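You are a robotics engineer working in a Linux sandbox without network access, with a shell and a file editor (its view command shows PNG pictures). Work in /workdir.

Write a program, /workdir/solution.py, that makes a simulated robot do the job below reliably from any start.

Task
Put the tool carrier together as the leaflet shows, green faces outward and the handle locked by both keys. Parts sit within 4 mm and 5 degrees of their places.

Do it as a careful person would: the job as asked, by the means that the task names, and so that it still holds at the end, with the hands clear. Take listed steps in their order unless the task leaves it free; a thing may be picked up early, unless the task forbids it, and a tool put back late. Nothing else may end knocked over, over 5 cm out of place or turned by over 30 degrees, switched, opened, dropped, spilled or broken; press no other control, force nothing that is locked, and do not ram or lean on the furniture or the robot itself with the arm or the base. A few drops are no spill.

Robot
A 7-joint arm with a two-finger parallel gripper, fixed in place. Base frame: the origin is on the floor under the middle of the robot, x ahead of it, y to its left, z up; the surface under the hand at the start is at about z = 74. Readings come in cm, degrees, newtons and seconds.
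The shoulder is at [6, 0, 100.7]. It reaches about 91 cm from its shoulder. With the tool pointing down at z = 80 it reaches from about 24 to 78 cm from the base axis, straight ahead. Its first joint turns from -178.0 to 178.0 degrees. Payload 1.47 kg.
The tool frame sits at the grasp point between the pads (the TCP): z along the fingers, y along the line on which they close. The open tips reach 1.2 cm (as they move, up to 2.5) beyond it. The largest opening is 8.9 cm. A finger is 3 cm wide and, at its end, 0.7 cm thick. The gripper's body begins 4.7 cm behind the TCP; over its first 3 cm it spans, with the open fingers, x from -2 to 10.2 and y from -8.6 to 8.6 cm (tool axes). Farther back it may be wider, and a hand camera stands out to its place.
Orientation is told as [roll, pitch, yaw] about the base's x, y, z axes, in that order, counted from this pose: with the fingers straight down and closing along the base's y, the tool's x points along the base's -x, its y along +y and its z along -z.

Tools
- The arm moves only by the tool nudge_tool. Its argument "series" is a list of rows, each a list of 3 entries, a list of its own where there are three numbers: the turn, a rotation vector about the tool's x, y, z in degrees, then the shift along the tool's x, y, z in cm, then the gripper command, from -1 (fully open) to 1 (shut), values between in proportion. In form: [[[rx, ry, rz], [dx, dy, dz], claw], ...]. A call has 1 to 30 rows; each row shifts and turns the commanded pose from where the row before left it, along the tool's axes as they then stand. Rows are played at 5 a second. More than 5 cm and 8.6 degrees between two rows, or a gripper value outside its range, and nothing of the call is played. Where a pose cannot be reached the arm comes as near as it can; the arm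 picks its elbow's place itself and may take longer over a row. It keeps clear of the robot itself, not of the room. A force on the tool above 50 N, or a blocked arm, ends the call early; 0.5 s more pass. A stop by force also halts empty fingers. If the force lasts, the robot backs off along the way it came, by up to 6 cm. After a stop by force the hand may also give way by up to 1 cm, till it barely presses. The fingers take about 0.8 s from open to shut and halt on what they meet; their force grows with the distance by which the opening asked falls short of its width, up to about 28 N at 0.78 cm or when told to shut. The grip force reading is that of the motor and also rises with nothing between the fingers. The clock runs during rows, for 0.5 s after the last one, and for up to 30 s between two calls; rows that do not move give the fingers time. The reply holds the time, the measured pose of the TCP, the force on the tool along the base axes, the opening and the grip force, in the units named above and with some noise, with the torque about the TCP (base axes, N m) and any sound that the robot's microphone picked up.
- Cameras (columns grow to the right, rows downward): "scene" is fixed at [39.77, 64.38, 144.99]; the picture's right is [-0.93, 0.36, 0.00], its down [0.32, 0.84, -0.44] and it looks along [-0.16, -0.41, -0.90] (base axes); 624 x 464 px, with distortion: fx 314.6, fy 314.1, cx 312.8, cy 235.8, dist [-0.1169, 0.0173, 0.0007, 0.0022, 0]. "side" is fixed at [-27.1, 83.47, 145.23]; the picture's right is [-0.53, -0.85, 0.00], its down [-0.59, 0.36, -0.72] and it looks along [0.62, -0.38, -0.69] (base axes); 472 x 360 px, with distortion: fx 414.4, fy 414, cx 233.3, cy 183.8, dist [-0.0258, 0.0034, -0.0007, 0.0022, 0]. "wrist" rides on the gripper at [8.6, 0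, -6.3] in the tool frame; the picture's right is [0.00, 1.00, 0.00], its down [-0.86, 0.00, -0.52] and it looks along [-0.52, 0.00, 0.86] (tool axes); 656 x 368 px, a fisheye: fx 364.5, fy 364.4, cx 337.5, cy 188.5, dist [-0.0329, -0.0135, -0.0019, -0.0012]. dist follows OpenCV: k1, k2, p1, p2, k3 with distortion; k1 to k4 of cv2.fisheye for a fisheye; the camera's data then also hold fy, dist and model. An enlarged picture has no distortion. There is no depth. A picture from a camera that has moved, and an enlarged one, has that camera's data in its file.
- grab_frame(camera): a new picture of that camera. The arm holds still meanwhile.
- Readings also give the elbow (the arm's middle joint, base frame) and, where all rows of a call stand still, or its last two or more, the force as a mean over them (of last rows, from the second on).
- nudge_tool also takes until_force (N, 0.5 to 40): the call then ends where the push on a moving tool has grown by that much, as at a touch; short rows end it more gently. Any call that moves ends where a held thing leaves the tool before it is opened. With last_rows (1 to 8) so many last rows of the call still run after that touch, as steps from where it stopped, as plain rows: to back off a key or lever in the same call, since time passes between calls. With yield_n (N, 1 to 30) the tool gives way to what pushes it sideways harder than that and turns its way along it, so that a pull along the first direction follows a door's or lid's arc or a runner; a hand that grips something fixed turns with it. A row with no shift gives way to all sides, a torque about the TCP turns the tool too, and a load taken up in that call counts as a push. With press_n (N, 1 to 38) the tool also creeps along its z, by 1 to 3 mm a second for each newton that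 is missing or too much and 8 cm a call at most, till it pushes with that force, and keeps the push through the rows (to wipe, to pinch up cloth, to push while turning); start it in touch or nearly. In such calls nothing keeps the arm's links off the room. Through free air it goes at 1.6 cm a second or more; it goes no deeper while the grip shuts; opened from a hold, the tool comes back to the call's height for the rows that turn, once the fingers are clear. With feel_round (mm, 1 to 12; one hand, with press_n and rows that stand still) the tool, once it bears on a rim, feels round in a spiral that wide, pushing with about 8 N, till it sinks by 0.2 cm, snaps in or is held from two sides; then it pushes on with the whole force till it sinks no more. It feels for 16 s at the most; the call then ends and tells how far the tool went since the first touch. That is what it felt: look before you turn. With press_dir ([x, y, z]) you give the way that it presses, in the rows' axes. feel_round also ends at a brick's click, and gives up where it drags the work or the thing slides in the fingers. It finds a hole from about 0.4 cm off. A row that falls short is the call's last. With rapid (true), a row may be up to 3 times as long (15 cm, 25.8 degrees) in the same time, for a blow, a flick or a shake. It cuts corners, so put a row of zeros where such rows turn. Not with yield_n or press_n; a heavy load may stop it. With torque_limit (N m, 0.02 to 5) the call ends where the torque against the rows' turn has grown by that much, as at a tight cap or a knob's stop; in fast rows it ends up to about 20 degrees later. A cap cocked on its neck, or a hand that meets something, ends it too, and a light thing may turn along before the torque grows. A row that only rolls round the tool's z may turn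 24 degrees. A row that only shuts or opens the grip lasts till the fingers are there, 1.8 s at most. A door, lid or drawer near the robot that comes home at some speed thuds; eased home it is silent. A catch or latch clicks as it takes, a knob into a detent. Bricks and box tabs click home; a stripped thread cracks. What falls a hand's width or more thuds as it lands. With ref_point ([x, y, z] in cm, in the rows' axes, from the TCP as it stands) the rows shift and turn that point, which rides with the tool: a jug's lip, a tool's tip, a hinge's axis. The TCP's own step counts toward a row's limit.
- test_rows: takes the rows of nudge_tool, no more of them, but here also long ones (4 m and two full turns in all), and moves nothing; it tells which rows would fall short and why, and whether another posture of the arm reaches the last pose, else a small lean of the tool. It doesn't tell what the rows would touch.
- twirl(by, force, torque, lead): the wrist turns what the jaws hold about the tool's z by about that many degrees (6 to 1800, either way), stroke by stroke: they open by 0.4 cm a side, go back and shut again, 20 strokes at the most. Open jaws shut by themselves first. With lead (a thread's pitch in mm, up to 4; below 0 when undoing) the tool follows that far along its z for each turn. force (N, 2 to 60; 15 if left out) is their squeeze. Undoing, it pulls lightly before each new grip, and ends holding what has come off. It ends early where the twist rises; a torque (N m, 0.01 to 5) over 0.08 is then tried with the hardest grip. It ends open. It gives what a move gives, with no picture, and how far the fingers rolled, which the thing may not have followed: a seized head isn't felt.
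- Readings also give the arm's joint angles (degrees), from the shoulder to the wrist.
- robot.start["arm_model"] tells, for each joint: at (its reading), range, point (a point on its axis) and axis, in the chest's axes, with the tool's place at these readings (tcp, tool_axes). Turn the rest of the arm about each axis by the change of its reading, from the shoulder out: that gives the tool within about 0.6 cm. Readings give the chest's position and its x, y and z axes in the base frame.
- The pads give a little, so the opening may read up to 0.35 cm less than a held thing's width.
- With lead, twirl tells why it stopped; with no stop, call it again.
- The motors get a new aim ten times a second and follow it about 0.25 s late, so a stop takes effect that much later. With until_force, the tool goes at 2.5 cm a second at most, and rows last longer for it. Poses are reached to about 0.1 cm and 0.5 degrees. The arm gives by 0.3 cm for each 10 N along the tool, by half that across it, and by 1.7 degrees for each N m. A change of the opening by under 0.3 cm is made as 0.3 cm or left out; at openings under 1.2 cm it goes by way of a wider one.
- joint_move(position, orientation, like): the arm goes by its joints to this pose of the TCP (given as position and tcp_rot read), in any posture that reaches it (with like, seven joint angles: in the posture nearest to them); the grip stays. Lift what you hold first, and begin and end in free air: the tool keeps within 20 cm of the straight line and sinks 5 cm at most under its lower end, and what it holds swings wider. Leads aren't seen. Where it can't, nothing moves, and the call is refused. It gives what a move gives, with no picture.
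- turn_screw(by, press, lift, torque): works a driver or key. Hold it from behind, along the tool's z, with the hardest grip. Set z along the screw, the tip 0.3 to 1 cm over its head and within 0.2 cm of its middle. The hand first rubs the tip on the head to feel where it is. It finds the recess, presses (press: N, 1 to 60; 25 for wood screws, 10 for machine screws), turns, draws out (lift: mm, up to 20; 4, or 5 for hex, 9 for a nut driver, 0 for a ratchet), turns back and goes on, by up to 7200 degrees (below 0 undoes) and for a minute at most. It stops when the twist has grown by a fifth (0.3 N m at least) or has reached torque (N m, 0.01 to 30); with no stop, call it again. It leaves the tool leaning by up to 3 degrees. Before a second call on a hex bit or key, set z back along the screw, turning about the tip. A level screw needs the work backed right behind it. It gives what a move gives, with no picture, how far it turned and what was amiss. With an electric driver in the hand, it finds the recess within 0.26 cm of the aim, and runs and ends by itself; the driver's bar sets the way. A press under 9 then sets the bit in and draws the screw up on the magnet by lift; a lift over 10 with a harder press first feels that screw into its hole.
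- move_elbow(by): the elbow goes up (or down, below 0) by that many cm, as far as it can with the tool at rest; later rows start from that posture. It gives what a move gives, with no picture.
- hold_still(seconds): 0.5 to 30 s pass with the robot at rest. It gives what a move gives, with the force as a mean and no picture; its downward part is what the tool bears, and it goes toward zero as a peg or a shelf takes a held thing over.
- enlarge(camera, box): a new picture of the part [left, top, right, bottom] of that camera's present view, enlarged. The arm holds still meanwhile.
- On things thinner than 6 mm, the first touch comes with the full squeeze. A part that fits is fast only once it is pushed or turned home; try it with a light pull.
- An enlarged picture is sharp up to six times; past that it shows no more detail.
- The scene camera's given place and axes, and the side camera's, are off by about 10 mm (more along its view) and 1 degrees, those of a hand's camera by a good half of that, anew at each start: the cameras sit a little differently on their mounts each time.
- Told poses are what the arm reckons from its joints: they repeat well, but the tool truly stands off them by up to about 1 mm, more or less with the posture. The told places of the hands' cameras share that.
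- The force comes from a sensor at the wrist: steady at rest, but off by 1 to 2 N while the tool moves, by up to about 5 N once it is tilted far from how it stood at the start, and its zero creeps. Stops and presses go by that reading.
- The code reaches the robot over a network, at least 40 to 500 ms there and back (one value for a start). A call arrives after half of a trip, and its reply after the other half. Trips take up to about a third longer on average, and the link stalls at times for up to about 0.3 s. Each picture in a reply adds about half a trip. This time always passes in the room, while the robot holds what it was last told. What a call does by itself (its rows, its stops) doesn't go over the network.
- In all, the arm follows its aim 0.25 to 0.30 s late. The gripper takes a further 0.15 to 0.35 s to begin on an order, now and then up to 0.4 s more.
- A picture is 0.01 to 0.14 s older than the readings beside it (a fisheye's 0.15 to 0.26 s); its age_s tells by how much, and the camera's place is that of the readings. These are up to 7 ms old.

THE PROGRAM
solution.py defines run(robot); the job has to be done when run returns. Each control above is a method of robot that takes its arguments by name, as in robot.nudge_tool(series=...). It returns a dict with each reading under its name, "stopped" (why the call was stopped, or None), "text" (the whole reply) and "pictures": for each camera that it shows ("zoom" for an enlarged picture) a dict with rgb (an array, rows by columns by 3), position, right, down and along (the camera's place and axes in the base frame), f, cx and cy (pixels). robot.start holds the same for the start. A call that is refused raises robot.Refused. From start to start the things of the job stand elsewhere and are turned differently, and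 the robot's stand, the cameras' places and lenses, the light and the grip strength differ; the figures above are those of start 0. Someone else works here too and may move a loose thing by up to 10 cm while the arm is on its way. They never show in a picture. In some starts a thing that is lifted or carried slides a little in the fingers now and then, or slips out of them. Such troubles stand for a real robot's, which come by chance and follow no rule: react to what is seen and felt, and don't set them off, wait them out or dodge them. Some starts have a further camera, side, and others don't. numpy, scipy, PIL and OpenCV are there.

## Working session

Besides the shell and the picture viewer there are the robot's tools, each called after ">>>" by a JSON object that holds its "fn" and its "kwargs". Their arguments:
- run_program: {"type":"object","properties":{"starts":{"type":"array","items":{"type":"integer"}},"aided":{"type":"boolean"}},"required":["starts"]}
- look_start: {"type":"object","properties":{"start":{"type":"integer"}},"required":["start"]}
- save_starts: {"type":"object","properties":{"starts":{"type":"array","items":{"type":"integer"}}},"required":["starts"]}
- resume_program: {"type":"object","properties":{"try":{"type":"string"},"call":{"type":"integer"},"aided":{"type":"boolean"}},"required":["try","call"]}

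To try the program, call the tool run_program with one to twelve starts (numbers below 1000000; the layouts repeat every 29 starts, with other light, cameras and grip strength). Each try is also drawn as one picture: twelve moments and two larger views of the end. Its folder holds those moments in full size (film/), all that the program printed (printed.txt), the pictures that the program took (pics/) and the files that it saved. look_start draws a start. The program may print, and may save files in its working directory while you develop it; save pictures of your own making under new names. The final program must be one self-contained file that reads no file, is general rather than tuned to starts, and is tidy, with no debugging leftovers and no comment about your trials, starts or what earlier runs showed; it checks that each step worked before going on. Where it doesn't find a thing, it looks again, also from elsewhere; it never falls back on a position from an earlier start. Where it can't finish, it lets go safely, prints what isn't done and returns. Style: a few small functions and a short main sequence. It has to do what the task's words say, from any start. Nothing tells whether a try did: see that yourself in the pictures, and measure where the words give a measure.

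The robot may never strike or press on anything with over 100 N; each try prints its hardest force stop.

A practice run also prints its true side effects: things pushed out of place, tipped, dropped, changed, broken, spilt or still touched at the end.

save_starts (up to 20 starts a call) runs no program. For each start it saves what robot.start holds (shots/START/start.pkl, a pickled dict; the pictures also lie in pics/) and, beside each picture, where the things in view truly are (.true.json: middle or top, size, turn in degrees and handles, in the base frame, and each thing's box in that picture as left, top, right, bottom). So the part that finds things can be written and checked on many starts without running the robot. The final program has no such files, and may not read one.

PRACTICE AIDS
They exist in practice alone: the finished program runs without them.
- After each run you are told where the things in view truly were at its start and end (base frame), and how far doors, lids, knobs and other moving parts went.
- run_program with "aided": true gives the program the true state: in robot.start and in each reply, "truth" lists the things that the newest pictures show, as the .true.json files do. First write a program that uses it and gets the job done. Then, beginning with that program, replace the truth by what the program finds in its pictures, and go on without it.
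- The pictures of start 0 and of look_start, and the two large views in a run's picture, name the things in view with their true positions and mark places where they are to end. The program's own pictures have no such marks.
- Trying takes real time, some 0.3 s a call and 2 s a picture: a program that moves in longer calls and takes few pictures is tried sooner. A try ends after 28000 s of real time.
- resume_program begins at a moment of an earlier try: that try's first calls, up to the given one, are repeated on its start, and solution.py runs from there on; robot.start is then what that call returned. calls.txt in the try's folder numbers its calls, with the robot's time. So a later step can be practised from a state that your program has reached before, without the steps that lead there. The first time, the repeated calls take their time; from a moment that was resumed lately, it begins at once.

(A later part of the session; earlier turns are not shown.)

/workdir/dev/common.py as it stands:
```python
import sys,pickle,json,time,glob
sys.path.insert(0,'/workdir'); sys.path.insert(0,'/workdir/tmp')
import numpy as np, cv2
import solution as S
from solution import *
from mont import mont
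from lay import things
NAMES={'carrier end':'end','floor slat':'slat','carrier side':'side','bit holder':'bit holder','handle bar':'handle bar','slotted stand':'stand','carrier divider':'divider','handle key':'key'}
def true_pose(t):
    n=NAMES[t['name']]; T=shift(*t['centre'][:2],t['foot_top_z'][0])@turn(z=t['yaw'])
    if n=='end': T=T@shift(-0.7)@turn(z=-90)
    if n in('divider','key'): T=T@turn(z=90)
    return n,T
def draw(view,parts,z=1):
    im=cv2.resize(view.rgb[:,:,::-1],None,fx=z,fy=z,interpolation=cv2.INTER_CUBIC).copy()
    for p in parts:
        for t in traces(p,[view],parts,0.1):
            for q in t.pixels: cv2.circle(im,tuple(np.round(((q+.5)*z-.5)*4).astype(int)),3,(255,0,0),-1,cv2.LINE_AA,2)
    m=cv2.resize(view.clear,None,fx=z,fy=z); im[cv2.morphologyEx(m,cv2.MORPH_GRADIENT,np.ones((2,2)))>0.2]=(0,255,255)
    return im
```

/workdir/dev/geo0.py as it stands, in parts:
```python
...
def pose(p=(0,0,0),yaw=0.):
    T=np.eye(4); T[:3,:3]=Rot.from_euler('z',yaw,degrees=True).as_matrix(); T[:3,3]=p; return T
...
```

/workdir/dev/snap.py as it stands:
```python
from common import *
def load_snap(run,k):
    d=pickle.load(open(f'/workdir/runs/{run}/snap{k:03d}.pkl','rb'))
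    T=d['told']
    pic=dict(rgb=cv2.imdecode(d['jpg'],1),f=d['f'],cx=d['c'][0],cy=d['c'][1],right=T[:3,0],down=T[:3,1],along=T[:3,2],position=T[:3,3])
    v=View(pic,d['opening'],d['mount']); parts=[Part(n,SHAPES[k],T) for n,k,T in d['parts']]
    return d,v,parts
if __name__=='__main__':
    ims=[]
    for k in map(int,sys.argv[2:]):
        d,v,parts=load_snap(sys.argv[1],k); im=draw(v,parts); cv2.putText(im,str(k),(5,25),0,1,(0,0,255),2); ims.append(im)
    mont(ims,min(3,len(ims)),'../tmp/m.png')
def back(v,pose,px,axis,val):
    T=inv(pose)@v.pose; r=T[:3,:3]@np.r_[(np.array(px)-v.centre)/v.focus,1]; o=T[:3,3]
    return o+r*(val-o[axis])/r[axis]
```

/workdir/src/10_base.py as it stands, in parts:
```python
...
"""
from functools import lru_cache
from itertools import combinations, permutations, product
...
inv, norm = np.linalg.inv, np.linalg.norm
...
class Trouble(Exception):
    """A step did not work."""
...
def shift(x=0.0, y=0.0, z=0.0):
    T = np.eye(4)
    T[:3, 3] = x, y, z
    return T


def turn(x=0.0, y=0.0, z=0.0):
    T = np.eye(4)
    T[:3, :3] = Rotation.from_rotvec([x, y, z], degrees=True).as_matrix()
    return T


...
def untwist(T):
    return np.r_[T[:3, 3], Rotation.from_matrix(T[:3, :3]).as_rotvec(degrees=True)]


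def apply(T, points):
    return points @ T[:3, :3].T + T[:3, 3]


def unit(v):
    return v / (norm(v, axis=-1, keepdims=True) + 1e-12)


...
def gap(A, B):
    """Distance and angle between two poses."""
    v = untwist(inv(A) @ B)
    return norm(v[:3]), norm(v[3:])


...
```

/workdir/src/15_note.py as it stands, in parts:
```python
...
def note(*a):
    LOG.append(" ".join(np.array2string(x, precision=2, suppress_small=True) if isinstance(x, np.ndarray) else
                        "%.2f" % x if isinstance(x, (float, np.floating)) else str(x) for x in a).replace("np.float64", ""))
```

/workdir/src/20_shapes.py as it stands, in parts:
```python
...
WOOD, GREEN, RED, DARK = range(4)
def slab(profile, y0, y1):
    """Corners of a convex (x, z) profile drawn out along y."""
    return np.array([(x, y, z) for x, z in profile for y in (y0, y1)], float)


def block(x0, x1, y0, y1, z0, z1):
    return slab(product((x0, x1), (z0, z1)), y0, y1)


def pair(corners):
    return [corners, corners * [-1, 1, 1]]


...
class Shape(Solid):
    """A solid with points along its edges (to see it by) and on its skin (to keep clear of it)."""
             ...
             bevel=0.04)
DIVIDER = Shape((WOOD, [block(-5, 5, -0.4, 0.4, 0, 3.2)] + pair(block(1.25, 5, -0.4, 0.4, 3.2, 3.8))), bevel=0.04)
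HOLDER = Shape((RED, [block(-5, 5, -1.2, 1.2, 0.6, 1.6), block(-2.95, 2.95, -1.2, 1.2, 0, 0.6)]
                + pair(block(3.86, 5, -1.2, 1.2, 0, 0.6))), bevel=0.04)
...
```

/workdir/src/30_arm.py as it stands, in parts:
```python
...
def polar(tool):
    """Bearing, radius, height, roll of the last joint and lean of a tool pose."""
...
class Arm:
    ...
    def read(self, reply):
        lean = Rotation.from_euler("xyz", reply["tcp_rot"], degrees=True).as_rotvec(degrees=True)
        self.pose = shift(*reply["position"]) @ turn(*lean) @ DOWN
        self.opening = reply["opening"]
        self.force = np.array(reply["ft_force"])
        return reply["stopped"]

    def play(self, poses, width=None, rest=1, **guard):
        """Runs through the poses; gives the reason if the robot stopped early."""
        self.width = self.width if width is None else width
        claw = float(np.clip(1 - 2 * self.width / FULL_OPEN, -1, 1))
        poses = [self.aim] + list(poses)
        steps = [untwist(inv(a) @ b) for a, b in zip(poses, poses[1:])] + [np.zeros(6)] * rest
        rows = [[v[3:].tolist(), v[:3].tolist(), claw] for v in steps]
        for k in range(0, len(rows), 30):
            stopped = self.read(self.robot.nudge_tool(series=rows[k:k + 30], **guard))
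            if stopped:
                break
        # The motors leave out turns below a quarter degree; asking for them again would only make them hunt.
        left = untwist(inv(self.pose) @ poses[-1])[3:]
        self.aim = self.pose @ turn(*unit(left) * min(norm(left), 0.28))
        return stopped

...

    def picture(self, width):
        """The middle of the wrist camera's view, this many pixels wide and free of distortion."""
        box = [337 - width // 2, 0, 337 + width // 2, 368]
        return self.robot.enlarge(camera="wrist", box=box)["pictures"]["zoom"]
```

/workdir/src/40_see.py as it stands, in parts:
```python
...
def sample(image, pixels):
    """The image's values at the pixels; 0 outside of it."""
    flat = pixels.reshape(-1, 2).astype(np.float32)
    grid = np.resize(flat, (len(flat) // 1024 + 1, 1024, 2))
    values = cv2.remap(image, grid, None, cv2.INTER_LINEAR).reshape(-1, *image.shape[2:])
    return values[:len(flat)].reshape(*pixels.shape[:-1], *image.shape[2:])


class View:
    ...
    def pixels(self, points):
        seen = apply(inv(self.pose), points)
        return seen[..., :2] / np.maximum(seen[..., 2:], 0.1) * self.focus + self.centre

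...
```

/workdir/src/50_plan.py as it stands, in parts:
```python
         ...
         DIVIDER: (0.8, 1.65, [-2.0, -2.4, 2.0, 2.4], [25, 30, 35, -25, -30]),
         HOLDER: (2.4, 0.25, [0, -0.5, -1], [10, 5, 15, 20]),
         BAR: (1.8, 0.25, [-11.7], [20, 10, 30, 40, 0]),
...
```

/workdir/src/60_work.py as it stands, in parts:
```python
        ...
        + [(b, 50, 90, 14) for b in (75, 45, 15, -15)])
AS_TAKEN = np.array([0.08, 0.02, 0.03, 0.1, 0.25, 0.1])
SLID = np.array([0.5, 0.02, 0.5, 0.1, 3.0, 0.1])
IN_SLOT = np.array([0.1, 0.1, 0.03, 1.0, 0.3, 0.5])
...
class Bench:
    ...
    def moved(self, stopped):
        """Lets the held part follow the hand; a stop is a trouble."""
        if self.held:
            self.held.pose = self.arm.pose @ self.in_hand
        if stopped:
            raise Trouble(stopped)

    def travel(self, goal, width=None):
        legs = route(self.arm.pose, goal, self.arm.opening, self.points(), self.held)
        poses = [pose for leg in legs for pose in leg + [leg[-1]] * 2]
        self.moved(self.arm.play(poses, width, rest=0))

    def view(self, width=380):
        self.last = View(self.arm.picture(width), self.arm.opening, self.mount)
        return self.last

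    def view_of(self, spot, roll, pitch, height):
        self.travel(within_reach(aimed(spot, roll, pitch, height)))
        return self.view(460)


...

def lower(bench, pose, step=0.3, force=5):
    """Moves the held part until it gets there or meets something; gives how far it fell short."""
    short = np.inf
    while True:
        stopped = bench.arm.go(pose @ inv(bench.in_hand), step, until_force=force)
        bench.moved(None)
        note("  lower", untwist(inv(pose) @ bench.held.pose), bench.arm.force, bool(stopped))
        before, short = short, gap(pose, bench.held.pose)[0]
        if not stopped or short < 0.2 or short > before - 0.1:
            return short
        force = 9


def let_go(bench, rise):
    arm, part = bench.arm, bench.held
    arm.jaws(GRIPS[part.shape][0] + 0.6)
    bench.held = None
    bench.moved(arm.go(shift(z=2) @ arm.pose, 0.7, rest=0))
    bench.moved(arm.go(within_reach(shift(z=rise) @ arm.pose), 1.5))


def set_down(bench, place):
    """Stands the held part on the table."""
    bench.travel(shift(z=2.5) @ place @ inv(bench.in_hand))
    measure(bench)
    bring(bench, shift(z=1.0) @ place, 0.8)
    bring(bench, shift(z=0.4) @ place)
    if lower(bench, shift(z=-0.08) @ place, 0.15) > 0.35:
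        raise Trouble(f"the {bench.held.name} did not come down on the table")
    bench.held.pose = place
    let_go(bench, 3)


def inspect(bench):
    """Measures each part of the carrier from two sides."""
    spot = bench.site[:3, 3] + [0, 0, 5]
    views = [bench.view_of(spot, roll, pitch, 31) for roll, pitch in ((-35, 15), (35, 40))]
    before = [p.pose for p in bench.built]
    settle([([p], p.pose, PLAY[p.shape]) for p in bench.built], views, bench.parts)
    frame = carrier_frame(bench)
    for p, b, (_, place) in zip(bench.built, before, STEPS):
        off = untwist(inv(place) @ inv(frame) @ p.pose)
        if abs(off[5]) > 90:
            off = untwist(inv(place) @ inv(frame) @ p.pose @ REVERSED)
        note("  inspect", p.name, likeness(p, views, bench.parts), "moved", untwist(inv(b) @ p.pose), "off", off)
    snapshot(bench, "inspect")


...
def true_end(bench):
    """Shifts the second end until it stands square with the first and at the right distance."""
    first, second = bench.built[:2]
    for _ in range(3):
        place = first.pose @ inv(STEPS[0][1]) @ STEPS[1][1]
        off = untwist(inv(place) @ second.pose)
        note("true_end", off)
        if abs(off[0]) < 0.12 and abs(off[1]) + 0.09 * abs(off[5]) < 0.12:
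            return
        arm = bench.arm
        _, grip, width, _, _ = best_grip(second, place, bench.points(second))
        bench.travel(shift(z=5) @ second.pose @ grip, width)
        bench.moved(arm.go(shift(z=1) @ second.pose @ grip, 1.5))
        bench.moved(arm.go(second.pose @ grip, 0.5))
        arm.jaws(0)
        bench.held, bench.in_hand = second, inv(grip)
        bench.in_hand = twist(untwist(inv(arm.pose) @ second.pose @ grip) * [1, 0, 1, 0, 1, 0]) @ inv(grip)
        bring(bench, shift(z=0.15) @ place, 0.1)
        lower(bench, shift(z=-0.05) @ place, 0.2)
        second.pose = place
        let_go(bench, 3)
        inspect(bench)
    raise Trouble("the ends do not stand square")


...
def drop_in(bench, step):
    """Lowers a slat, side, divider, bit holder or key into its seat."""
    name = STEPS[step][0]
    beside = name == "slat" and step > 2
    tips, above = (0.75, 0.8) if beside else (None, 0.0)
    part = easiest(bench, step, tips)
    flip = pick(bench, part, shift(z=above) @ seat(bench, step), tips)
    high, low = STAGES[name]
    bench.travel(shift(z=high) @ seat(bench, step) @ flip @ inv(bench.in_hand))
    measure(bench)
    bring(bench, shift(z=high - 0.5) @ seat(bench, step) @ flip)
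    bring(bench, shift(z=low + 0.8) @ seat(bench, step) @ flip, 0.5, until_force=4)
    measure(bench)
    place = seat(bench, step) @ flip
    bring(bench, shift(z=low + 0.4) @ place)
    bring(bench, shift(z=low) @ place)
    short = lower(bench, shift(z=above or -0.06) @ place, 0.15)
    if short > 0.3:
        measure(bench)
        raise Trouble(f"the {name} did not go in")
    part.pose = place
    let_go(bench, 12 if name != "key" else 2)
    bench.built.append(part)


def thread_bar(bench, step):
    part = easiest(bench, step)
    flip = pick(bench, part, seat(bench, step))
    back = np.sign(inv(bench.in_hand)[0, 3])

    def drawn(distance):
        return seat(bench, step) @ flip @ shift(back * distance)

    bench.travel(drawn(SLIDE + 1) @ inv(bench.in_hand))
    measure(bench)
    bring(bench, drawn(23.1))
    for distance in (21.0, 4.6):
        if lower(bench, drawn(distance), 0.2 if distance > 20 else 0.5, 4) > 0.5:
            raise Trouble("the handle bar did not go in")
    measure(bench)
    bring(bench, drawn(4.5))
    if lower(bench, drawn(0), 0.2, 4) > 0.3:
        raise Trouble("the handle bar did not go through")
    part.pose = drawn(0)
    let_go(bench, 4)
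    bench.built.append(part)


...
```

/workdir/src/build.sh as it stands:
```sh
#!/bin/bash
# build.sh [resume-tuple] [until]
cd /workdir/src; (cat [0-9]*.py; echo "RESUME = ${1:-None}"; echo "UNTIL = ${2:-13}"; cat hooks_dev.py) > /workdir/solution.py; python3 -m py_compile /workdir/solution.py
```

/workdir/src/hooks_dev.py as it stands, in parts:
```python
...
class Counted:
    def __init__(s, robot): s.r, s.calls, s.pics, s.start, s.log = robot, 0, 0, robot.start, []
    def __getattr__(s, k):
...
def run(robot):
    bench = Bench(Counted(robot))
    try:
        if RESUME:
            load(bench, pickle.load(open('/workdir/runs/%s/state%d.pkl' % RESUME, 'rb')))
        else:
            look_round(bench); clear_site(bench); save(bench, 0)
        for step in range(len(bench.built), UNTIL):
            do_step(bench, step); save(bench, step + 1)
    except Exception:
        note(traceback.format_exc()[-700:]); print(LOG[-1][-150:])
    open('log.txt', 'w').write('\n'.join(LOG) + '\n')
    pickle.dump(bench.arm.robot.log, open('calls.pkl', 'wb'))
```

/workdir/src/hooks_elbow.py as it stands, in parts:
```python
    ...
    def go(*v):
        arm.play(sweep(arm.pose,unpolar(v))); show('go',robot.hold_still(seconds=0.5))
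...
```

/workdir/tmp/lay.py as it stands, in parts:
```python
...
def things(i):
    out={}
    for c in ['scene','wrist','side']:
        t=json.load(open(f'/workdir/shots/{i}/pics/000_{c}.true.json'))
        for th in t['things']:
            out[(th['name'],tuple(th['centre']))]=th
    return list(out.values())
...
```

```bash
cd /workdir/src; python3 - <<'E'
def sub(f,a,b,n=1):
    s=open(f).read(); assert s.count(a)>=1,(f,a); open(f,'w').write(s.replace(a,b,n))
sub('30_arm.py','''        lean = Rotation.from_euler("xyz", reply["tcp_rot"], degrees=True).as_rotvec(degrees=True)
''','''        self.reply = reply
        lean = Rotation.from_euler("xyz", reply["tcp_rot"], degrees=True).as_rotvec(degrees=True)
''')
sub('30_arm.py','''        # The motors leave out turns below a quarter degree; asking for them again would only make them hunt.
        left = untwist(inv(self.pose) @ poses[-1])[3:]
        self.aim = self.pose @ turn(*unit(left) * min(norm(left), 0.28))
''','''        # The motors leave out the very smallest steps; asking for these again would only make them hunt.
        way, spin = untwist(inv(self.pose) @ poses[-1]).reshape(2, 3)
        self.aim = self.pose @ shift(*unit(way) * min(norm(way) / 2, 0.04)) @ turn(*unit(spin) * min(norm(spin), 0.28))
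''')
sub('30_arm.py','''    def picture(''','''    def raise_elbow(self):
        """Brings the elbow back to the top if it has drifted to one side. The hand must be well clear of things."""
        if abs(self.reply["joint angles"][2]) > 30:
            bearing, _, _, roll = polar(self.pose)[:4]
            with suppress(self.robot.Refused):
                self.read(self.robot.joint_move(position=self.reply["position"], orientation=self.reply["tcp_rot"],
                                                like=[bearing, 20, 0, 90, 0, 70, -roll]))
                self.aim = self.pose
            note("   elbow", self.reply["joint angles"])

    def picture(''')
sub('10_base.py','from functools','from contextlib import suppress\nfrom functools')
sub('60_work.py','''        return self.view(460)''','''        self.arm.raise_elbow()
        return self.view(460)''')
sub('60_work.py','''        self.moved(self.arm.play(poses, width, rest=0))
''','''        self.moved(self.arm.play(poses, width, rest=0))
        if gap(self.arm.pose, goal)[0] > 2:
            raise Trouble("the arm did not get there")
''')
sub('60_work.py','((-35, 15), (35, 40))','((-35, 10), (35, 28))')
sub('hooks_dev.py',"""s.r, s.calls, s.pics, s.start, s.log = robot, 0, 0, robot.start, []""","""s.r, s.calls, s.pics, s.start, s.log, s.Refused = robot, 0, 0, robot.start, [], robot.Refused""")
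sub('hooks_dev.py',"""% RESUME, 'rb')))
""","""% RESUME, 'rb'))); bench.arm.raise_elbow()
""")
E
./build.sh "('015_start0',7)" 13; sed -n 217,221p ../runs/015_start0/calls.txt
```

```text
217 556.2 s nudge_tool
218 556.6 s enlarge
219 561.7 s nudge_tool
220 562.2 s enlarge
221 570.0 s nudge_tool
```

>>> {"fn": "resume_program", "kwargs": {"try": "015_start0", "call": 219, "aided": true}}

```text
start 0: the program ran to its end; ended at 706 s after 60 calls; force stops 0; side effects: tt rack is still touched; picture: runs/017_start0/film.png
truly, at the start (base frame, cm): carrier end middle [33.3, 57.9, 81.5], turned -47.0 degrees; carrier end middle [57.6, 35.9, 81.5], turned -138.0 degrees; floor slat middle [47.7, 54.7, 74.7], turned 54.0 degrees; floor slat middle [51.4, 45.2, 74.7], turned 48.0 degrees; floor slat middle [51.0, 17.9, 74.7], turned -40.0 degrees; carrier side middle [31.4, 69.1, 77.2], turned 61.0 degrees; carrier divider middle [21.4, 45.0, 76.4], turned 61.0 degrees; handle key middle [29.1, 40.8, 77.3], turned 61.0 degrees; carrier side middle [19.4, 67.8, 77.2], turned -127.0 degrees; carrier divider middle [23.8, 49.2, 76.4], turned 61.0 degrees; handle key middle [31.5, 45.0, 77.3], turned 61.0 degrees; bit holder middle [38.1, 34.5, 74.8], turned -141.0 degrees; handle bar middle [16.9, 76.4, 75.1], turned 50.0 degrees; slotted stand middle [24.7, 46.0, 74.9], turned -29.0 degrees
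truly, at the end (base frame, cm): carrier end middle [64.8, 21.6, 81.5], turned 138.0 degrees; carrier end middle [52.0, 33.1, 81.5], turned -42.0 degrees; floor slat middle [60.4, 29.7, 75.9], turned -42.0 degrees; floor slat middle [56.4, 25.2, 75.9], turned -42.0 degrees; floor slat middle [58.4, 27.4, 75.9], turned 138.0 degrees; carrier side middle [61.9, 31.3, 77.2], turned 138.0 degrees; carrier divider middle [61.0, 25.1, 78.5], turned 138.0 degrees; handle key middle [29.1, 40.8, 77.3], turned 60.0 degrees; carrier side middle [54.9, 23.5, 77.2], turned -42.0 degrees; carrier divider middle [55.9, 29.7, 78.5], turned 138.0 degrees; handle key middle [31.5, 45.0, 77.3], turned 60.0 degrees; bit holder middle [58.5, 27.3, 80.3], turned -42.0 degrees; handle bar middle [16.9, 76.4, 75.1], turned 50.0 degrees; walnut rail middle [68.0, 12.1, 74.9], turned 44.0 degrees; soccer ball middle [81.6, 39.3, 84.2], turned -51.0 degrees; walnut rail middle [73.7, 6.5, 74.9], turned 46.0 degrees
^^^^^^^^^
  File "solution.py", line 1247, in drop_in
    raise Trouble(f"the {name} did not go in")
<run_path>.Trouble: the bit holder did not go in
```

```bash
cd /workdir; cat runs/017_start0/log.txt | grep -v 'inspect s'  | cut -c1-150
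```

```text
   elbow [42.4, -5.0, -26.0, 128.2, 46.6, 36.5, -80.6]
pick divider 1.60 [-3.06  0.    4.58] 25.00 2.80 0 [  74.64   48.29   79.1  -103.57  -24.3     5.87]
  sight divider 0.77 [ 0.   -0.03  0.   -0.09  0.01  0.07] #1
   go [-0.03 -0.01 -0.06  0.23  0.11  0.17] [ 0.1 -0.1 -0.4] 
   go [-0.01 -0.04 -0.03  0.23  0.21  0.17] [-0.1  0.2 -0.8] 
  grip 0.81 [-0.3 -0.1 -0.5] [ 0.   -0.04 -0.04  0.23  0.21  0.17]
   go [ 0.03 -0.01  0.04 -0.   -0.1   0.  ] [-0.1 -0.1 -0.7] 
   slid? [111.   130.15] [ 0.1  -0.   -0.01  0.   -2.61 -0.  ]
  measure 0.73 [ 0.07  0.04 -0.01 -0.03 -2.61  0.06] carrier [-0.05  0.05 -0.02 -0.   -0.    0.  ] #2
   truth carrier divider [ 0.01 -0.01  0.04] tilt 0 z [ 0.26 -0.18]
   go [-0.03 -0.02  0.04  0.24  0.18  0.32] [ 0.   0.7 -1. ] 
   go [ 0.01  0.   -0.02 -0.12  0.28  0.05] [-0.3  0.9 -0.4] 
   slid? [144.94 144.97] [ 0.01  0.    0.01 -0.   -0.23  0.  ]
  measure 0.82 [ 0.02  0.01  0.01 -0.01 -0.01  0.01] carrier [ 0.02 -0.02 -0.01 -0.02  0.   -0.01] #3
   truth carrier divider [-0.02 -0.06  0.  ] tilt 3 z [-0.17  0.28]
   go [-0.03  0.06 -0.03 -0.12  0.27  0.06] [ 0.   0.8 -0.5] 
   go [ 0.01 -0.06  0.01 -0.12  0.27  0.06] [-0.3  0.7 -0.8] 
   STOP 234 stopped in row 30: the force on the tool changed by as much 
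   go [ 0.09  0.01 -0.21 -0.12  0.17  0.06] [0.2 1.  0.3] stopped in row 30: the force on the tool changed by as much 
  lower [-0.01 -0.02  0.23 -0.08 -0.17 -0.11] [0.2 1.  0.3] True
   go [ 0.08  0.02 -0.2  -0.12  0.27  0.06] [-0.8  0.5  3.2] 
  lower [ 0.   -0.03  0.23 -0.08 -0.27 -0.11] [-0.8  0.5  3.2] False
   go [-0.03 -0.01  0.19  0.   -0.   -0.  ] [-0.1  1.  -0.4] 
   go [-0.18 -0.04  0.02 -0.1   0.2   0.  ] [-0.3  0.6 -0.8] 
  inspect end 0.87 moved [ 0.02  0.    0.   -0.03  0.    0.11] off [ 0.   -0.02  0.    0.01 -0.07  0.17]
  inspect end 0.88 moved [-0.03 -0.02 -0.   -0.02  0.01  0.  ] off [ 0.   -0.02  0.01 -0.12  0.08  0.12]
  inspect divider 0.78 moved [-0.    0.01  0.01  0.07 -0.04 -0.04] off [ 0.02  0.03  0.01 -0.07  0.04  0.11] #4
== state 8 call 242 cpu 2
pick divider 1.58 [-3.06  0.    4.58] 25.00 2.80 0 [  73.4    52.92   79.1  -102.36  -24.42    5.35]
  sight divider 0.78 [-0.01  0.09 -0.    0.07  0.01 -0.34] #5
   go [ 0.04 -0.07  0.08  0.17  0.1  -0.12] [ 0.3  0.  -0.4] 
   go [-0.02 -0.07 -0.02  0.17  0.1  -0.12] [-0.2  0.1 -0.4] 
  grip 0.81 [ 0.4 -0.2 -0.3] [-0.02 -0.06 -0.03  0.05  0.11  0.16]
   go [-0.03  0.01  0.05  0.1   0.    0.  ] [ 0.2 -0.1 -0.9] 
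   slid? [144.   146.26] [ 0.12  0.   -0.01 -0.   -3.02  0.  ]
  measure 0.72 [-0.01  0.02  0.   -0.01 -0.    0.02] carrier [ 0.01  0.02 -0.01 -0.01  0.01  0.08] #6
   truth carrier divider [ 0.03 -0.01 -0.02] tilt 0 z [0.01 0.05]
   go [-0.02  0.01 -0.03 -0.02  0.39 -0.15] [-0.3  0.6 -1. ] 
   go [-0.04  0.08  0.04 -0.03 -0.01 -0.16] [-0.2  0.5 -0.6] 
   slid? [144.   147.06] [ 0.12  0.   -0.04 -0.   -2.89  0.  ]
  measure 0.70 [-0.01  0.02 -0.02 -0.01 -0.    0.04] carrier [-0.02  0.01  0.02 -0.    0.01  0.01] #7
   truth carrier divider [-0.06  0.01  0.01] tilt 0 z [0.01 0.  ]
   go [ 0.02 -0.06 -0.05 -0.05 -0.01 -0.11] [-0.2  0.7 -1. ] 
   go [ 0.03 -0.03 -0.04 -0.05 -0.01 -0.11] [-0.2  0.5 -0.6] 
   go [ 0.04  0.01 -0.07 -0.05 -0.01 -0.11] [ 0.   0.4 -0.9] 
  lower [ 0.01 -0.01  0.08 -0.09  0.01  0.08] [ 0.   0.4 -0.9] False
   go [ 0.02  0.03  0.02 -0.   -0.   -0.  ] [-0.1  0.5 -0.5] 
   go [ 0.03 -0.03 -0.04 -0.   -0.   -0.  ] [ 0.   0.8 -0.8] 
  inspect end 0.87 moved [ 0.02  0.01 -0.01 -0.01  0.   -0.14] off [ 0.   -0.02  0.   -0.01 -0.08  0.12]
  inspect end 0.85 moved [-0.06 -0.02 -0.    0.02  0.   -0.11] off [ 0.   -0.02  0.   -0.09  0.1   0.11]
  inspect divider 0.72 moved [ 0.04  0.02 -0.04 -0.01  0.04  0.06] off [ 0.01  0.03 -0.03 -0.04  0.02  0.27]
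  inspect divider 0.70 moved [ 0.05  0.03 -0.04 -0.03  0.04  0.1 ] off [-0.01 -0.01 -0.03  0.03 -0.04  0.29] #8
== state 9 call 263 cpu 4
pick bit holder 0.00 [-0.44  0.    3.  ] 10.00 4.40 0 [47.16 46.75 77.01 -8.35 -1.45 -9.89]
  sight bit holder 0.86 [-0.05 -0.08 -0.01  0.   -0.   -0.01] #9
   go [-0.13 -0.    0.03 -0.08 -0.1  -0.1 ] [ 0.3 -0.1 -0.3] 
   go [ 0.13  0.03  0.   -0.08 -0.   -0.1 ] [ 0.5 -0.1 -0.6] 
  grip 2.40 [ 0.3  0.  -0.5] [ 0.12  0.03  0.01 -0.08 -0.   -0.1 ]
   go [ 0.01  0.05 -0.04 -0.    0.   -0.  ] [ 0.3 -0.1 -0.6] 
   slid? [107.2  104.23] [ 0.01 -0.   -0.04 -0.   -0.37  0.01]
  measure 0.78 [-0.1   0.04 -0.01 -0.    0.    0.01] carrier [-0.06  0.01  0.02 -0.   -0.01 -0.  ] #10
   truth bit holder [-0.05 -0.02 -0.  ] tilt 0 z [ 0.01 -0.01]
   go [ 0.03  0.02 -0.01  0.18 -0.1   0.13] [ 0.9 -0.5  0. ] 
   go [ 0.01 -0.02 -0.02  0.18 -0.1   0.13] [ 0.8 -0.4 -0.5] 
   slid? [105.31 103.23] [ 0.01  0.   -0.02 -0.   -0.35  0.  ]
  measure 0.76 [ 0.    0.03 -0.   -0.    0.01  0.01] carrier [ 0.01  0.   -0.    0.   -0.02  0.02] #11
   truth bit holder [-0.09  0.03  0.06] tilt 0 z [0.07 0.05]
   go [ 0.02  0.06  0.02  0.07 -0.09  0.16] [ 0.9 -0.1  0. ] 
   go [-0.03 -0.02 -0.03  0.17 -0.09  0.16] [ 1.  -0.4 -0.4] 
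   STOP 277 stopped in row 7: the force on the tool changed by as much a
   go [ 0.09  0.02 -0.6   0.07  0.01  0.16] [ 0.7 -0.5  0.4] stopped in row 7: the force on the tool changed by as much a
  lower [-0.01 -0.01  0.61  0.1  -0.01 -0.14] [ 0.7 -0.5  0.4] True
   go [-0.03  0.06 -0.32 -0.01  0.21  0.06] [-0.6 -1.7  4.5] 
  lower [-0.07 -0.06  0.31 -0.   -0.21 -0.06] [-0.6 -1.7  4.5] False
   slid? [92.15 98.76] [-0.41  0.   -0.15 -0.    2.02  0.  ]
  measure 0.62 [-0.04 -0.   -0.01  0.    0.03 -0.01] carrier [-0.01  0.01  0.   -0.   -0.   -0.01] #12
   truth bit holder [-0.11 -0.04  0.04] tilt 4 z [-0.24  0.42]
Traceback (most recent call last):
  File "solution.py", line 1337, in run
    do_step(bench, step); save(bench, step + 1)
    ~~~~~~~^^^^^^^^^^^^^
  File "solution.py", line 1286, in do_step
    drop_in(bench, step)
    ~~~~~~~^^^^^^^^^^^^^
  File "solution.py", line 1247, in drop_in
    raise Trouble(f"the {name} did not go in")
<run_path>.Trouble: the bit holder did not go in
```

```bash
cd /workdir/dev; python3 snap.py 017_start0 5 7 8 9 11 12
```

```text
(no output)
```

View /workdir/tmp/m.png

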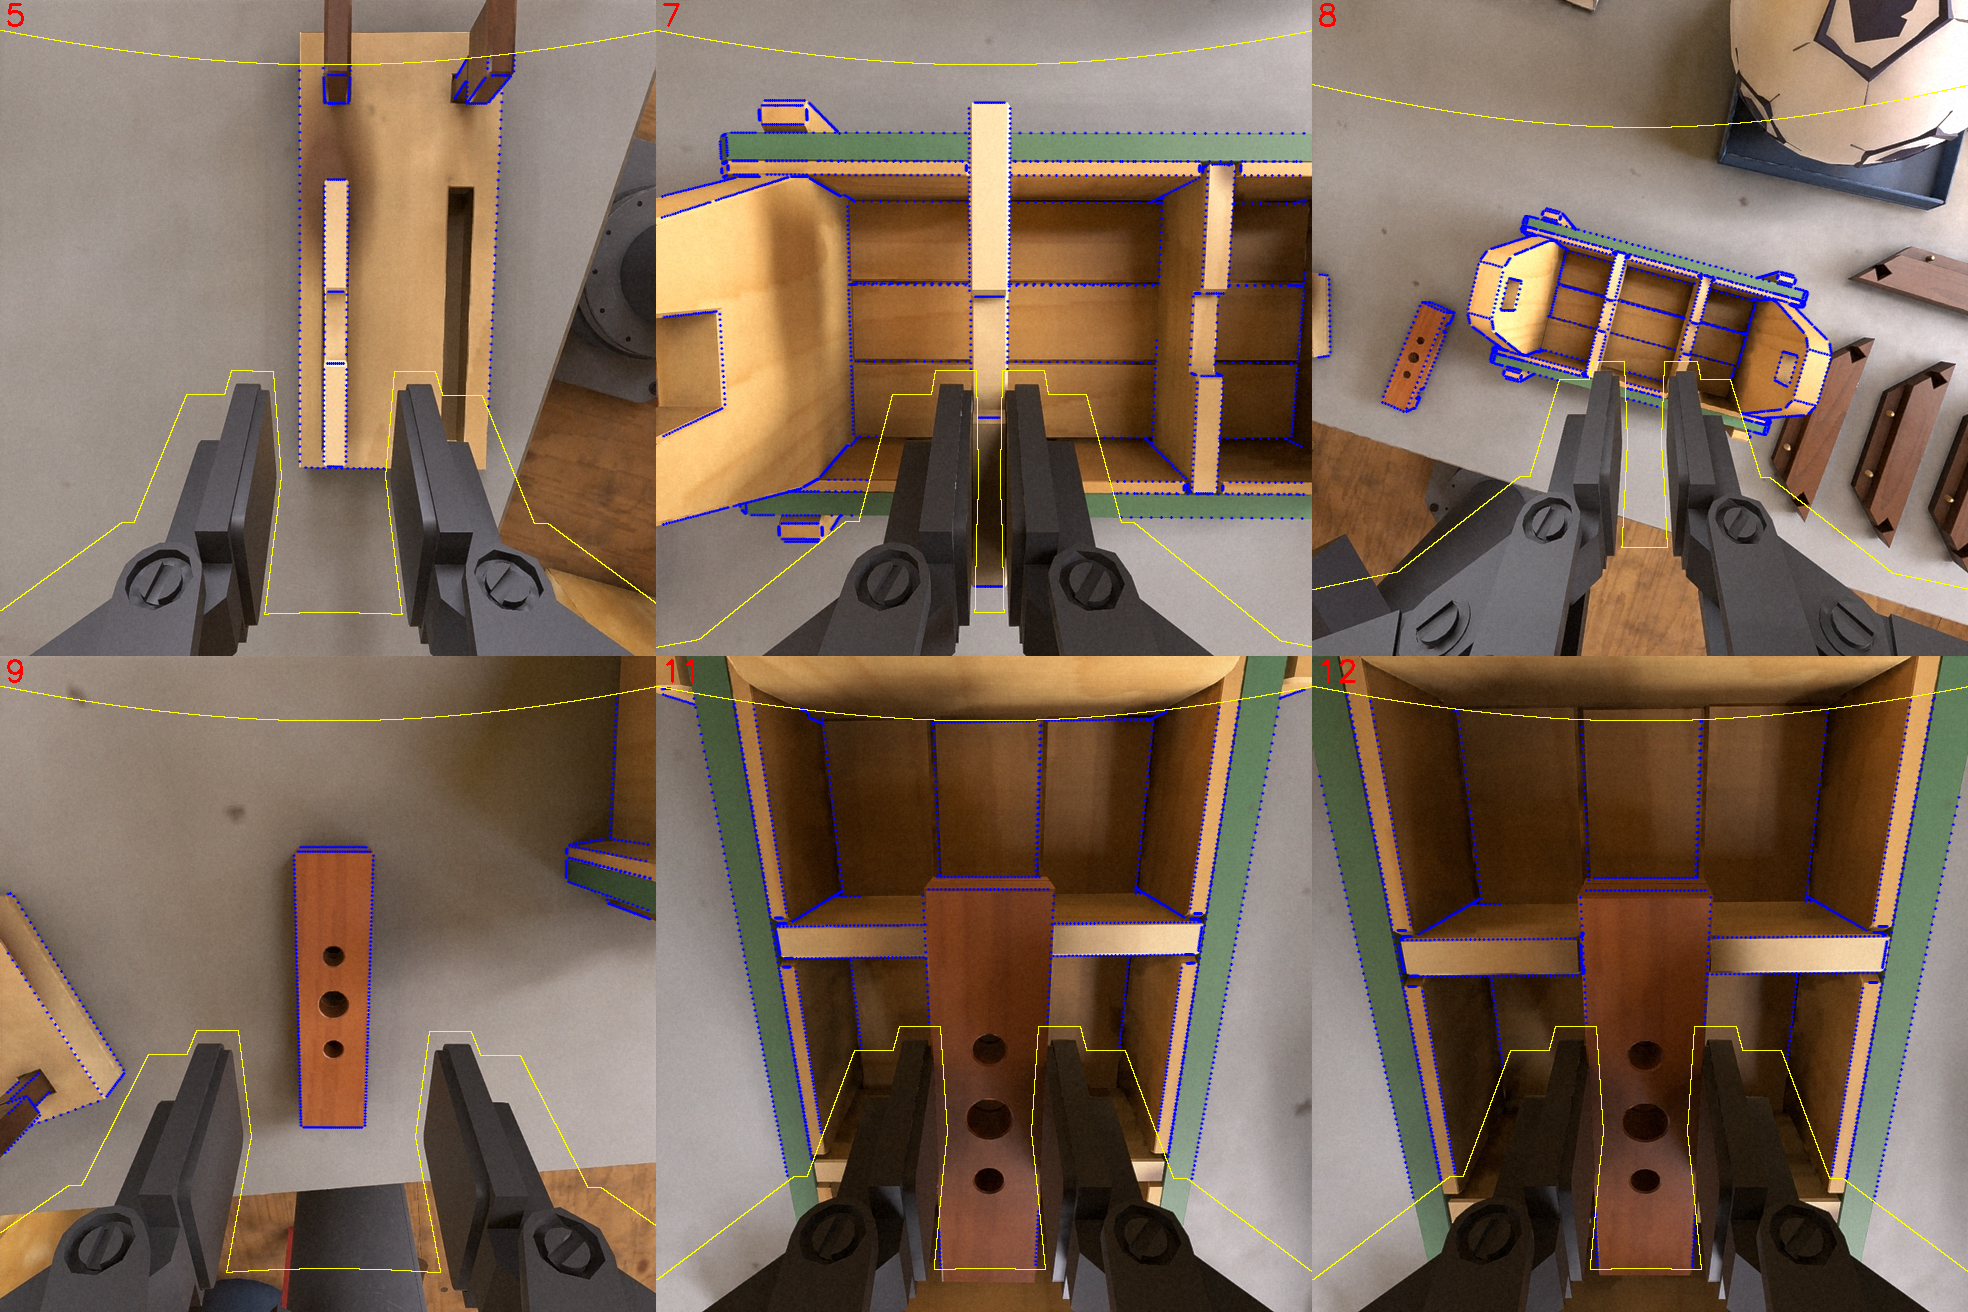

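```bash
cd /workdir/dev; cat >> snap.py <<'E'
def profile(v,pose,y,z,xs):
    """colour steps along the part's x at given y,z"""
    P=apply(pose,np.c_[xs,np.full(len(xs),y),np.full(len(xs),z)])
    c=sum(sample(v.smooth,v.pixels(P+d*pose[:3,1])) for d in (-.1,0,.1))/3
    g=norm(np.gradient(c,axis=0),axis=1); k=np.where((g==ndimage.maximum_filter1d(g,7))&(g>0.25*np.percentile(g,98)))[0]
    return [(round(float(xs[i]),2),round(float(g[i]),2)) for i in k]
E
python3 - <<'E'
from snap import *
np.set_printoptions(precision=3,suppress=True)
xs=np.arange(-5.6,5.6,0.01)
for k in (2,6,7):
    d,v,parts=load_snap('017_start0',k); p=parts[d['held']]
    print(k,apply(inv(p.pose),v.pose[:3,3]),profile(v,p.pose,0,3.8,xs))
d,v,parts=load_snap('017_start0',5); 
for p in parts:
    if p.name=='divider' and p.pose[2,3]<75: print(apply(inv(p.pose),v.pose[:3,3]),profile(v,p.pose,0,3.8,xs))
for k in (9,11):
  d,v,parts=load_snap('017_start0',k); p=[p for p in parts if p.shape is HOLDER][0]
  print(k,apply(inv(p.pose),v.pose[:3,3]),profile(v,p.pose,0,1.6,xs))
d,v,parts=load_snap('017_start0',7); a=draw(v,[],3)[200:1400,750:1250]
d,v,parts=load_snap('017_start0',8); b=draw(v,[],6)[1750:2550,350:950]; b=np.vstack([b,np.zeros((400,600,3),np.uint8)])
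d,v,parts=load_snap('017_start0',11); c=draw(v,[],3)[500:1700,300:1100]
cv2.imwrite('../tmp/m.png',np.hstack([a,b,c]))
E
```

```text
2 [ 0.937 -0.016 13.926] [(-4.98, 0.94), (-4.74, 0.17), (-4.63, 0.22), (-4.52, 0.11), (-4.15, 0.13), (-4.04, 0.19), (-3.89, 0.21), (-3.77, 0.11), (-3.72, 0.11), (-3.57, 0.14), (-3.42, 0.12), (-3.29, 0.12), (-3.18, 0.17), (-2.97, 0.13), (-2.86, 0.11), (-2.82, 0.12), (-2.58, 0.1), (-2.47, 0.12), (-2.22, 0.13), (-2.12, 0.1), (-1.95, 0.18), (-1.84, 0.12), (-1.8, 0.11), (-1.74, 0.11), (-1.59, 0.14), (-1.48, 0.72), (-1.33, 0.15), (-1.27, 0.2), (-1.19, 0.29), (-1.1, 0.16), (-1.02, 0.15), (-0.94, 0.18), (-0.77, 0.14), (-0.69, 0.18), (1.0, 0.48), (1.13, 0.49), (1.19, 0.13), (1.27, 1.55), (4.52, 0.1), (4.67, 0.11), (4.98, 0.43)]
6 [ 1.497  0.006 13.766] [(-4.97, 0.85), (-4.87, 0.11), (-4.79, 0.12), (-4.73, 0.14), (-4.62, 0.18), (-4.13, 0.14), (-4.06, 0.13), (-3.99, 0.14), (-3.75, 0.15), (-3.26, 0.12), (-3.19, 0.1), (-2.69, 0.1), (-2.62, 0.17), (-2.54, 0.19), (-2.47, 0.19), (-2.42, 0.11), (-2.36, 0.11), (-2.17, 0.12), (-2.06, 0.12), (-1.95, 0.15), (-1.88, 0.11), (-1.78, 0.12), (-1.7, 0.11), (-1.63, 0.15), (-1.55, 0.14), (-1.46, 0.13), (-1.37, 0.83), (-1.16, 0.19), (-1.08, 0.44), (-1.0, 0.18), (-0.85, 0.16), (-0.77, 0.15), (-0.7, 0.15), (-0.58, 0.1), (1.1, 0.38), (1.16, 0.42), (1.25, 0.44), (1.38, 1.35), (4.99, 1.16)]
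7 [ 1.513 -0.006 13.794] [(-4.99, 1.01), (-4.85, 0.1), (-4.75, 0.15), (-4.69, 0.16), (-4.55, 0.1), (-4.49, 0.12), (-4.1, 0.14), (-4.03, 0.14), (-3.9, 0.11), (-3.78, 0.14), (-3.67, 0.11), (-3.42, 0.11), (-3.09, 0.1), (-3.05, 0.11), (-2.68, 0.1), (-2.59, 0.16), (-2.3, 0.14), (-2.24, 0.13), (-2.07, 0.13), (-1.96, 0.14), (-1.86, 0.14), (-1.79, 0.11), (-1.73, 0.11), (-1.64, 0.16), (-1.53, 0.15), (-1.47, 0.1), (-1.38, 0.89), (-1.17, 0.22), (-1.08, 0.35), (-0.98, 0.17), (-0.9, 0.17), (-0.85, 0.19), (-0.77, 0.15), (-0.73, 0.15), (-0.66, 0.1), (-0.58, 0.16), (1.12, 0.4), (1.25, 0.46), (1.39, 1.26), (5.0, 1.22)]
[ 1.537  0.033 20.876] [(-5.03, 0.76), (-4.97, 0.81), (-1.38, 0.37), (-1.12, 0.56), (1.13, 0.17), (1.24, 0.53), (1.38, 0.53), (4.99, 1.32)]
9 [ 6.443  0.032 17.009] [(-4.94, 0.48), (-1.99, 0.96), (-1.56, 0.24), (-1.35, 1.63), (-0.47, 0.81), (-0.03, 0.4), (0.5, 1.39), (0.51, 1.39), (1.39, 0.9), (1.65, 0.34), (1.83, 0.74), (2.03, 1.66), (5.02, 0.25)]
11 [ 6.502  0.003 10.67 ] [(-2.08, 1.01), (-1.99, 0.77), (-1.35, 1.74), (-0.52, 1.31), (-0.17, 0.21), (0.2, 0.48), (0.27, 0.53), (0.5, 1.54), (1.31, 0.42), (1.39, 0.48), (1.78, 0.21), (1.85, 0.69), (1.92, 0.65), (2.05, 0.96), (4.97, 0.65), (5.01, 0.6), (5.17, 0.25), (5.22, 0.93)]
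```

View /workdir/tmp/m.png

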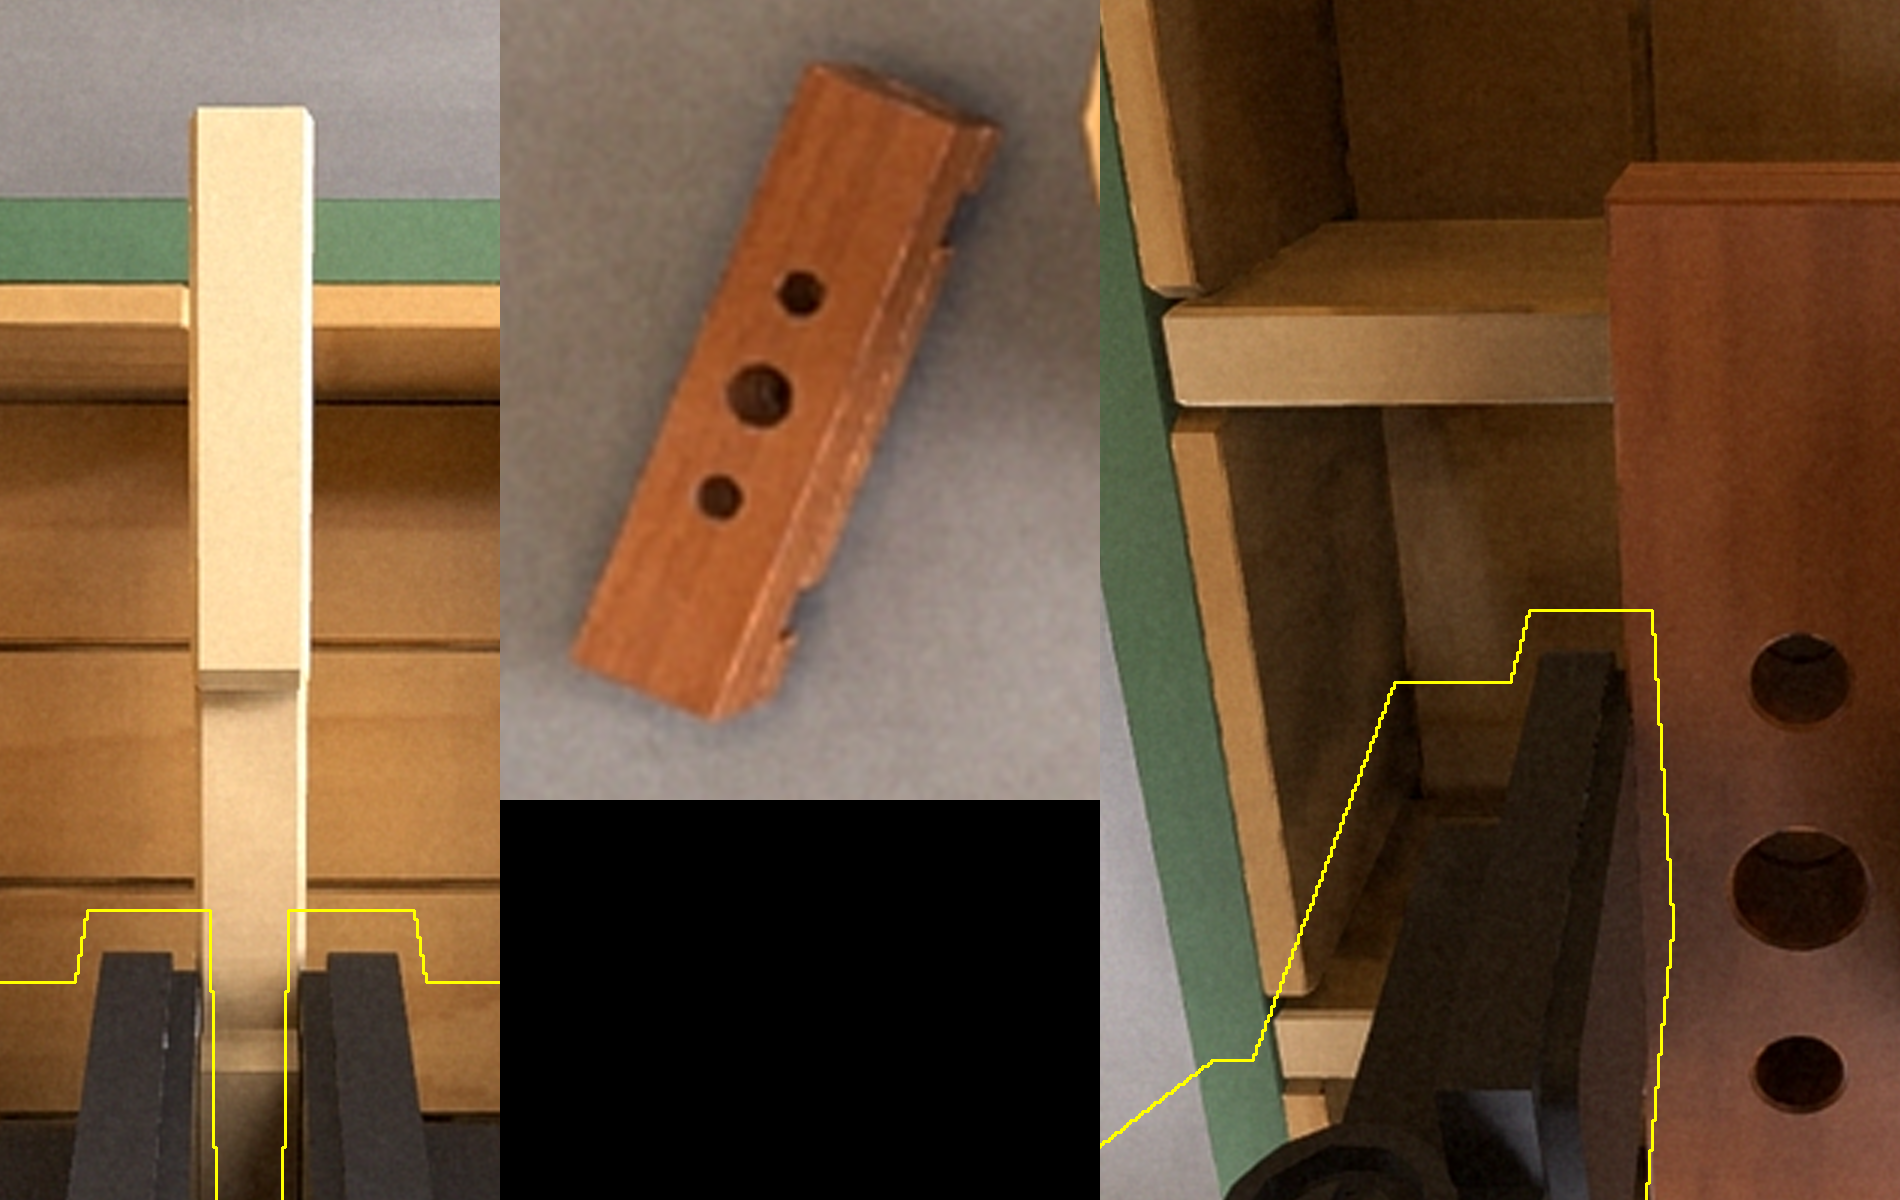

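```bash
cd /workdir/src; python3 - <<'E'
def sub(f,a,b,n=1):
    s=open(f).read(); assert s.count(a)>=1,(f,a); open(f,'w').write(s.replace(a,b,n))
sub('20_shapes.py',"""DIVIDER = Shape((WOOD, [block(-5, 5, -0.4, 0.4, 0, 3.2)] + pair(block(1.25, 5, -0.4, 0.4, 3.2, 3.8))), bevel=0.04)""",
"""DIVIDER = Shape((WOOD, [block(-5, 5, -0.4, 0.4, 0, 3.2)]
                 + pair(slab([(1.24, 3.2), (1.24, 3.65), (1.39, 3.8), (5, 3.8), (5, 3.2)], -0.4, 0.4))), bevel=0.04)""")
sub('60_work.py',"AS_TAKEN = np.array([0.08, 0.02,","AS_TAKEN = np.array([0.08, 0.05,")
sub('60_work.py',"SLID = np.array([0.5, 0.02,","SLID = np.array([0.5, 0.05,")
sub('50_plan.py',"HOLDER: (2.4, 0.25, [0, -0.5, -1],","HOLDER: (2.4, 0.25, [-0.8, -0.5, -1.2],")
s=open('60_work.py').read()
a=s.index('def lower('); b=s.index('def let_go(')
s=s[:a]+'''def wriggle(bench, pose, sway):
    """Sways the held part across its way while easing it on towards the pose."""
    arm, start = bench.arm, bench.arm.pose
    way = unit(pose[:3, 3] - bench.held.pose[:3, 3])
    first, second = np.delete(pose[:3, :3].T, abs(way @ pose[:3, :3]).argmax(), 0)
    moves = [0.35 * t * way + sway * (np.sin(6 * np.pi * t) * first + 0.5 * np.sin(4 * np.pi * t) * second)
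             for t in np.arange(1, 25) / 24]
    arm.play([shift(*move) @ start for move in moves], until_force=9)
    bench.moved(None)
    note("  wriggle", untwist(inv(pose) @ bench.held.pose), arm.force)


def lower(bench, pose, step=0.15, sways=(0.12, 0.22)):
    """Moves the held part to a pose, wriggling it where it catches; gives how far it fell short."""
    for sway in (*sways, None):
        bench.arm.go(pose @ inv(bench.in_hand), step, until_force=3)
        bench.moved(None)
        short = gap(pose, bench.held.pose)[0]
        note("  lower", untwist(inv(pose) @ bench.held.pose), bench.arm.force)
        if short < 0.25 or sway is None:
            return short
        wriggle(bench, pose, sway)


'''+s[b:]
s=s.replace("lower(bench, shift(z=-0.08) @ place, 0.15) > 0.35","lower(bench, shift(z=-0.08) @ place, sways=()) > 0.35")
s=s.replace("lower(bench, shift(z=-0.05) @ place, 0.2)","lower(bench, shift(z=-0.05) @ place, sways=())")
s=s.replace("0.2 if distance > 20 else 0.5, 4)","0.2 if distance > 20 else 0.5)").replace("drawn(0), 0.2, 4)","drawn(0), 0.2)")
s=s.replace("shift(z=above or -0.06) @ place, 0.15)","shift(z=above or -0.06) @ place, 0.15 if low > 2 else 0.08)")
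open('60_work.py','w').write(s)
E
./build.sh "('017_start0',9)" 13; sed -n 261,264p ../runs/017_start0/calls.txt
```

```text
261 667.5 s enlarge
262 672.3 s nudge_tool
263 672.7 s enlarge
264 678.0 s nudge_tool
```

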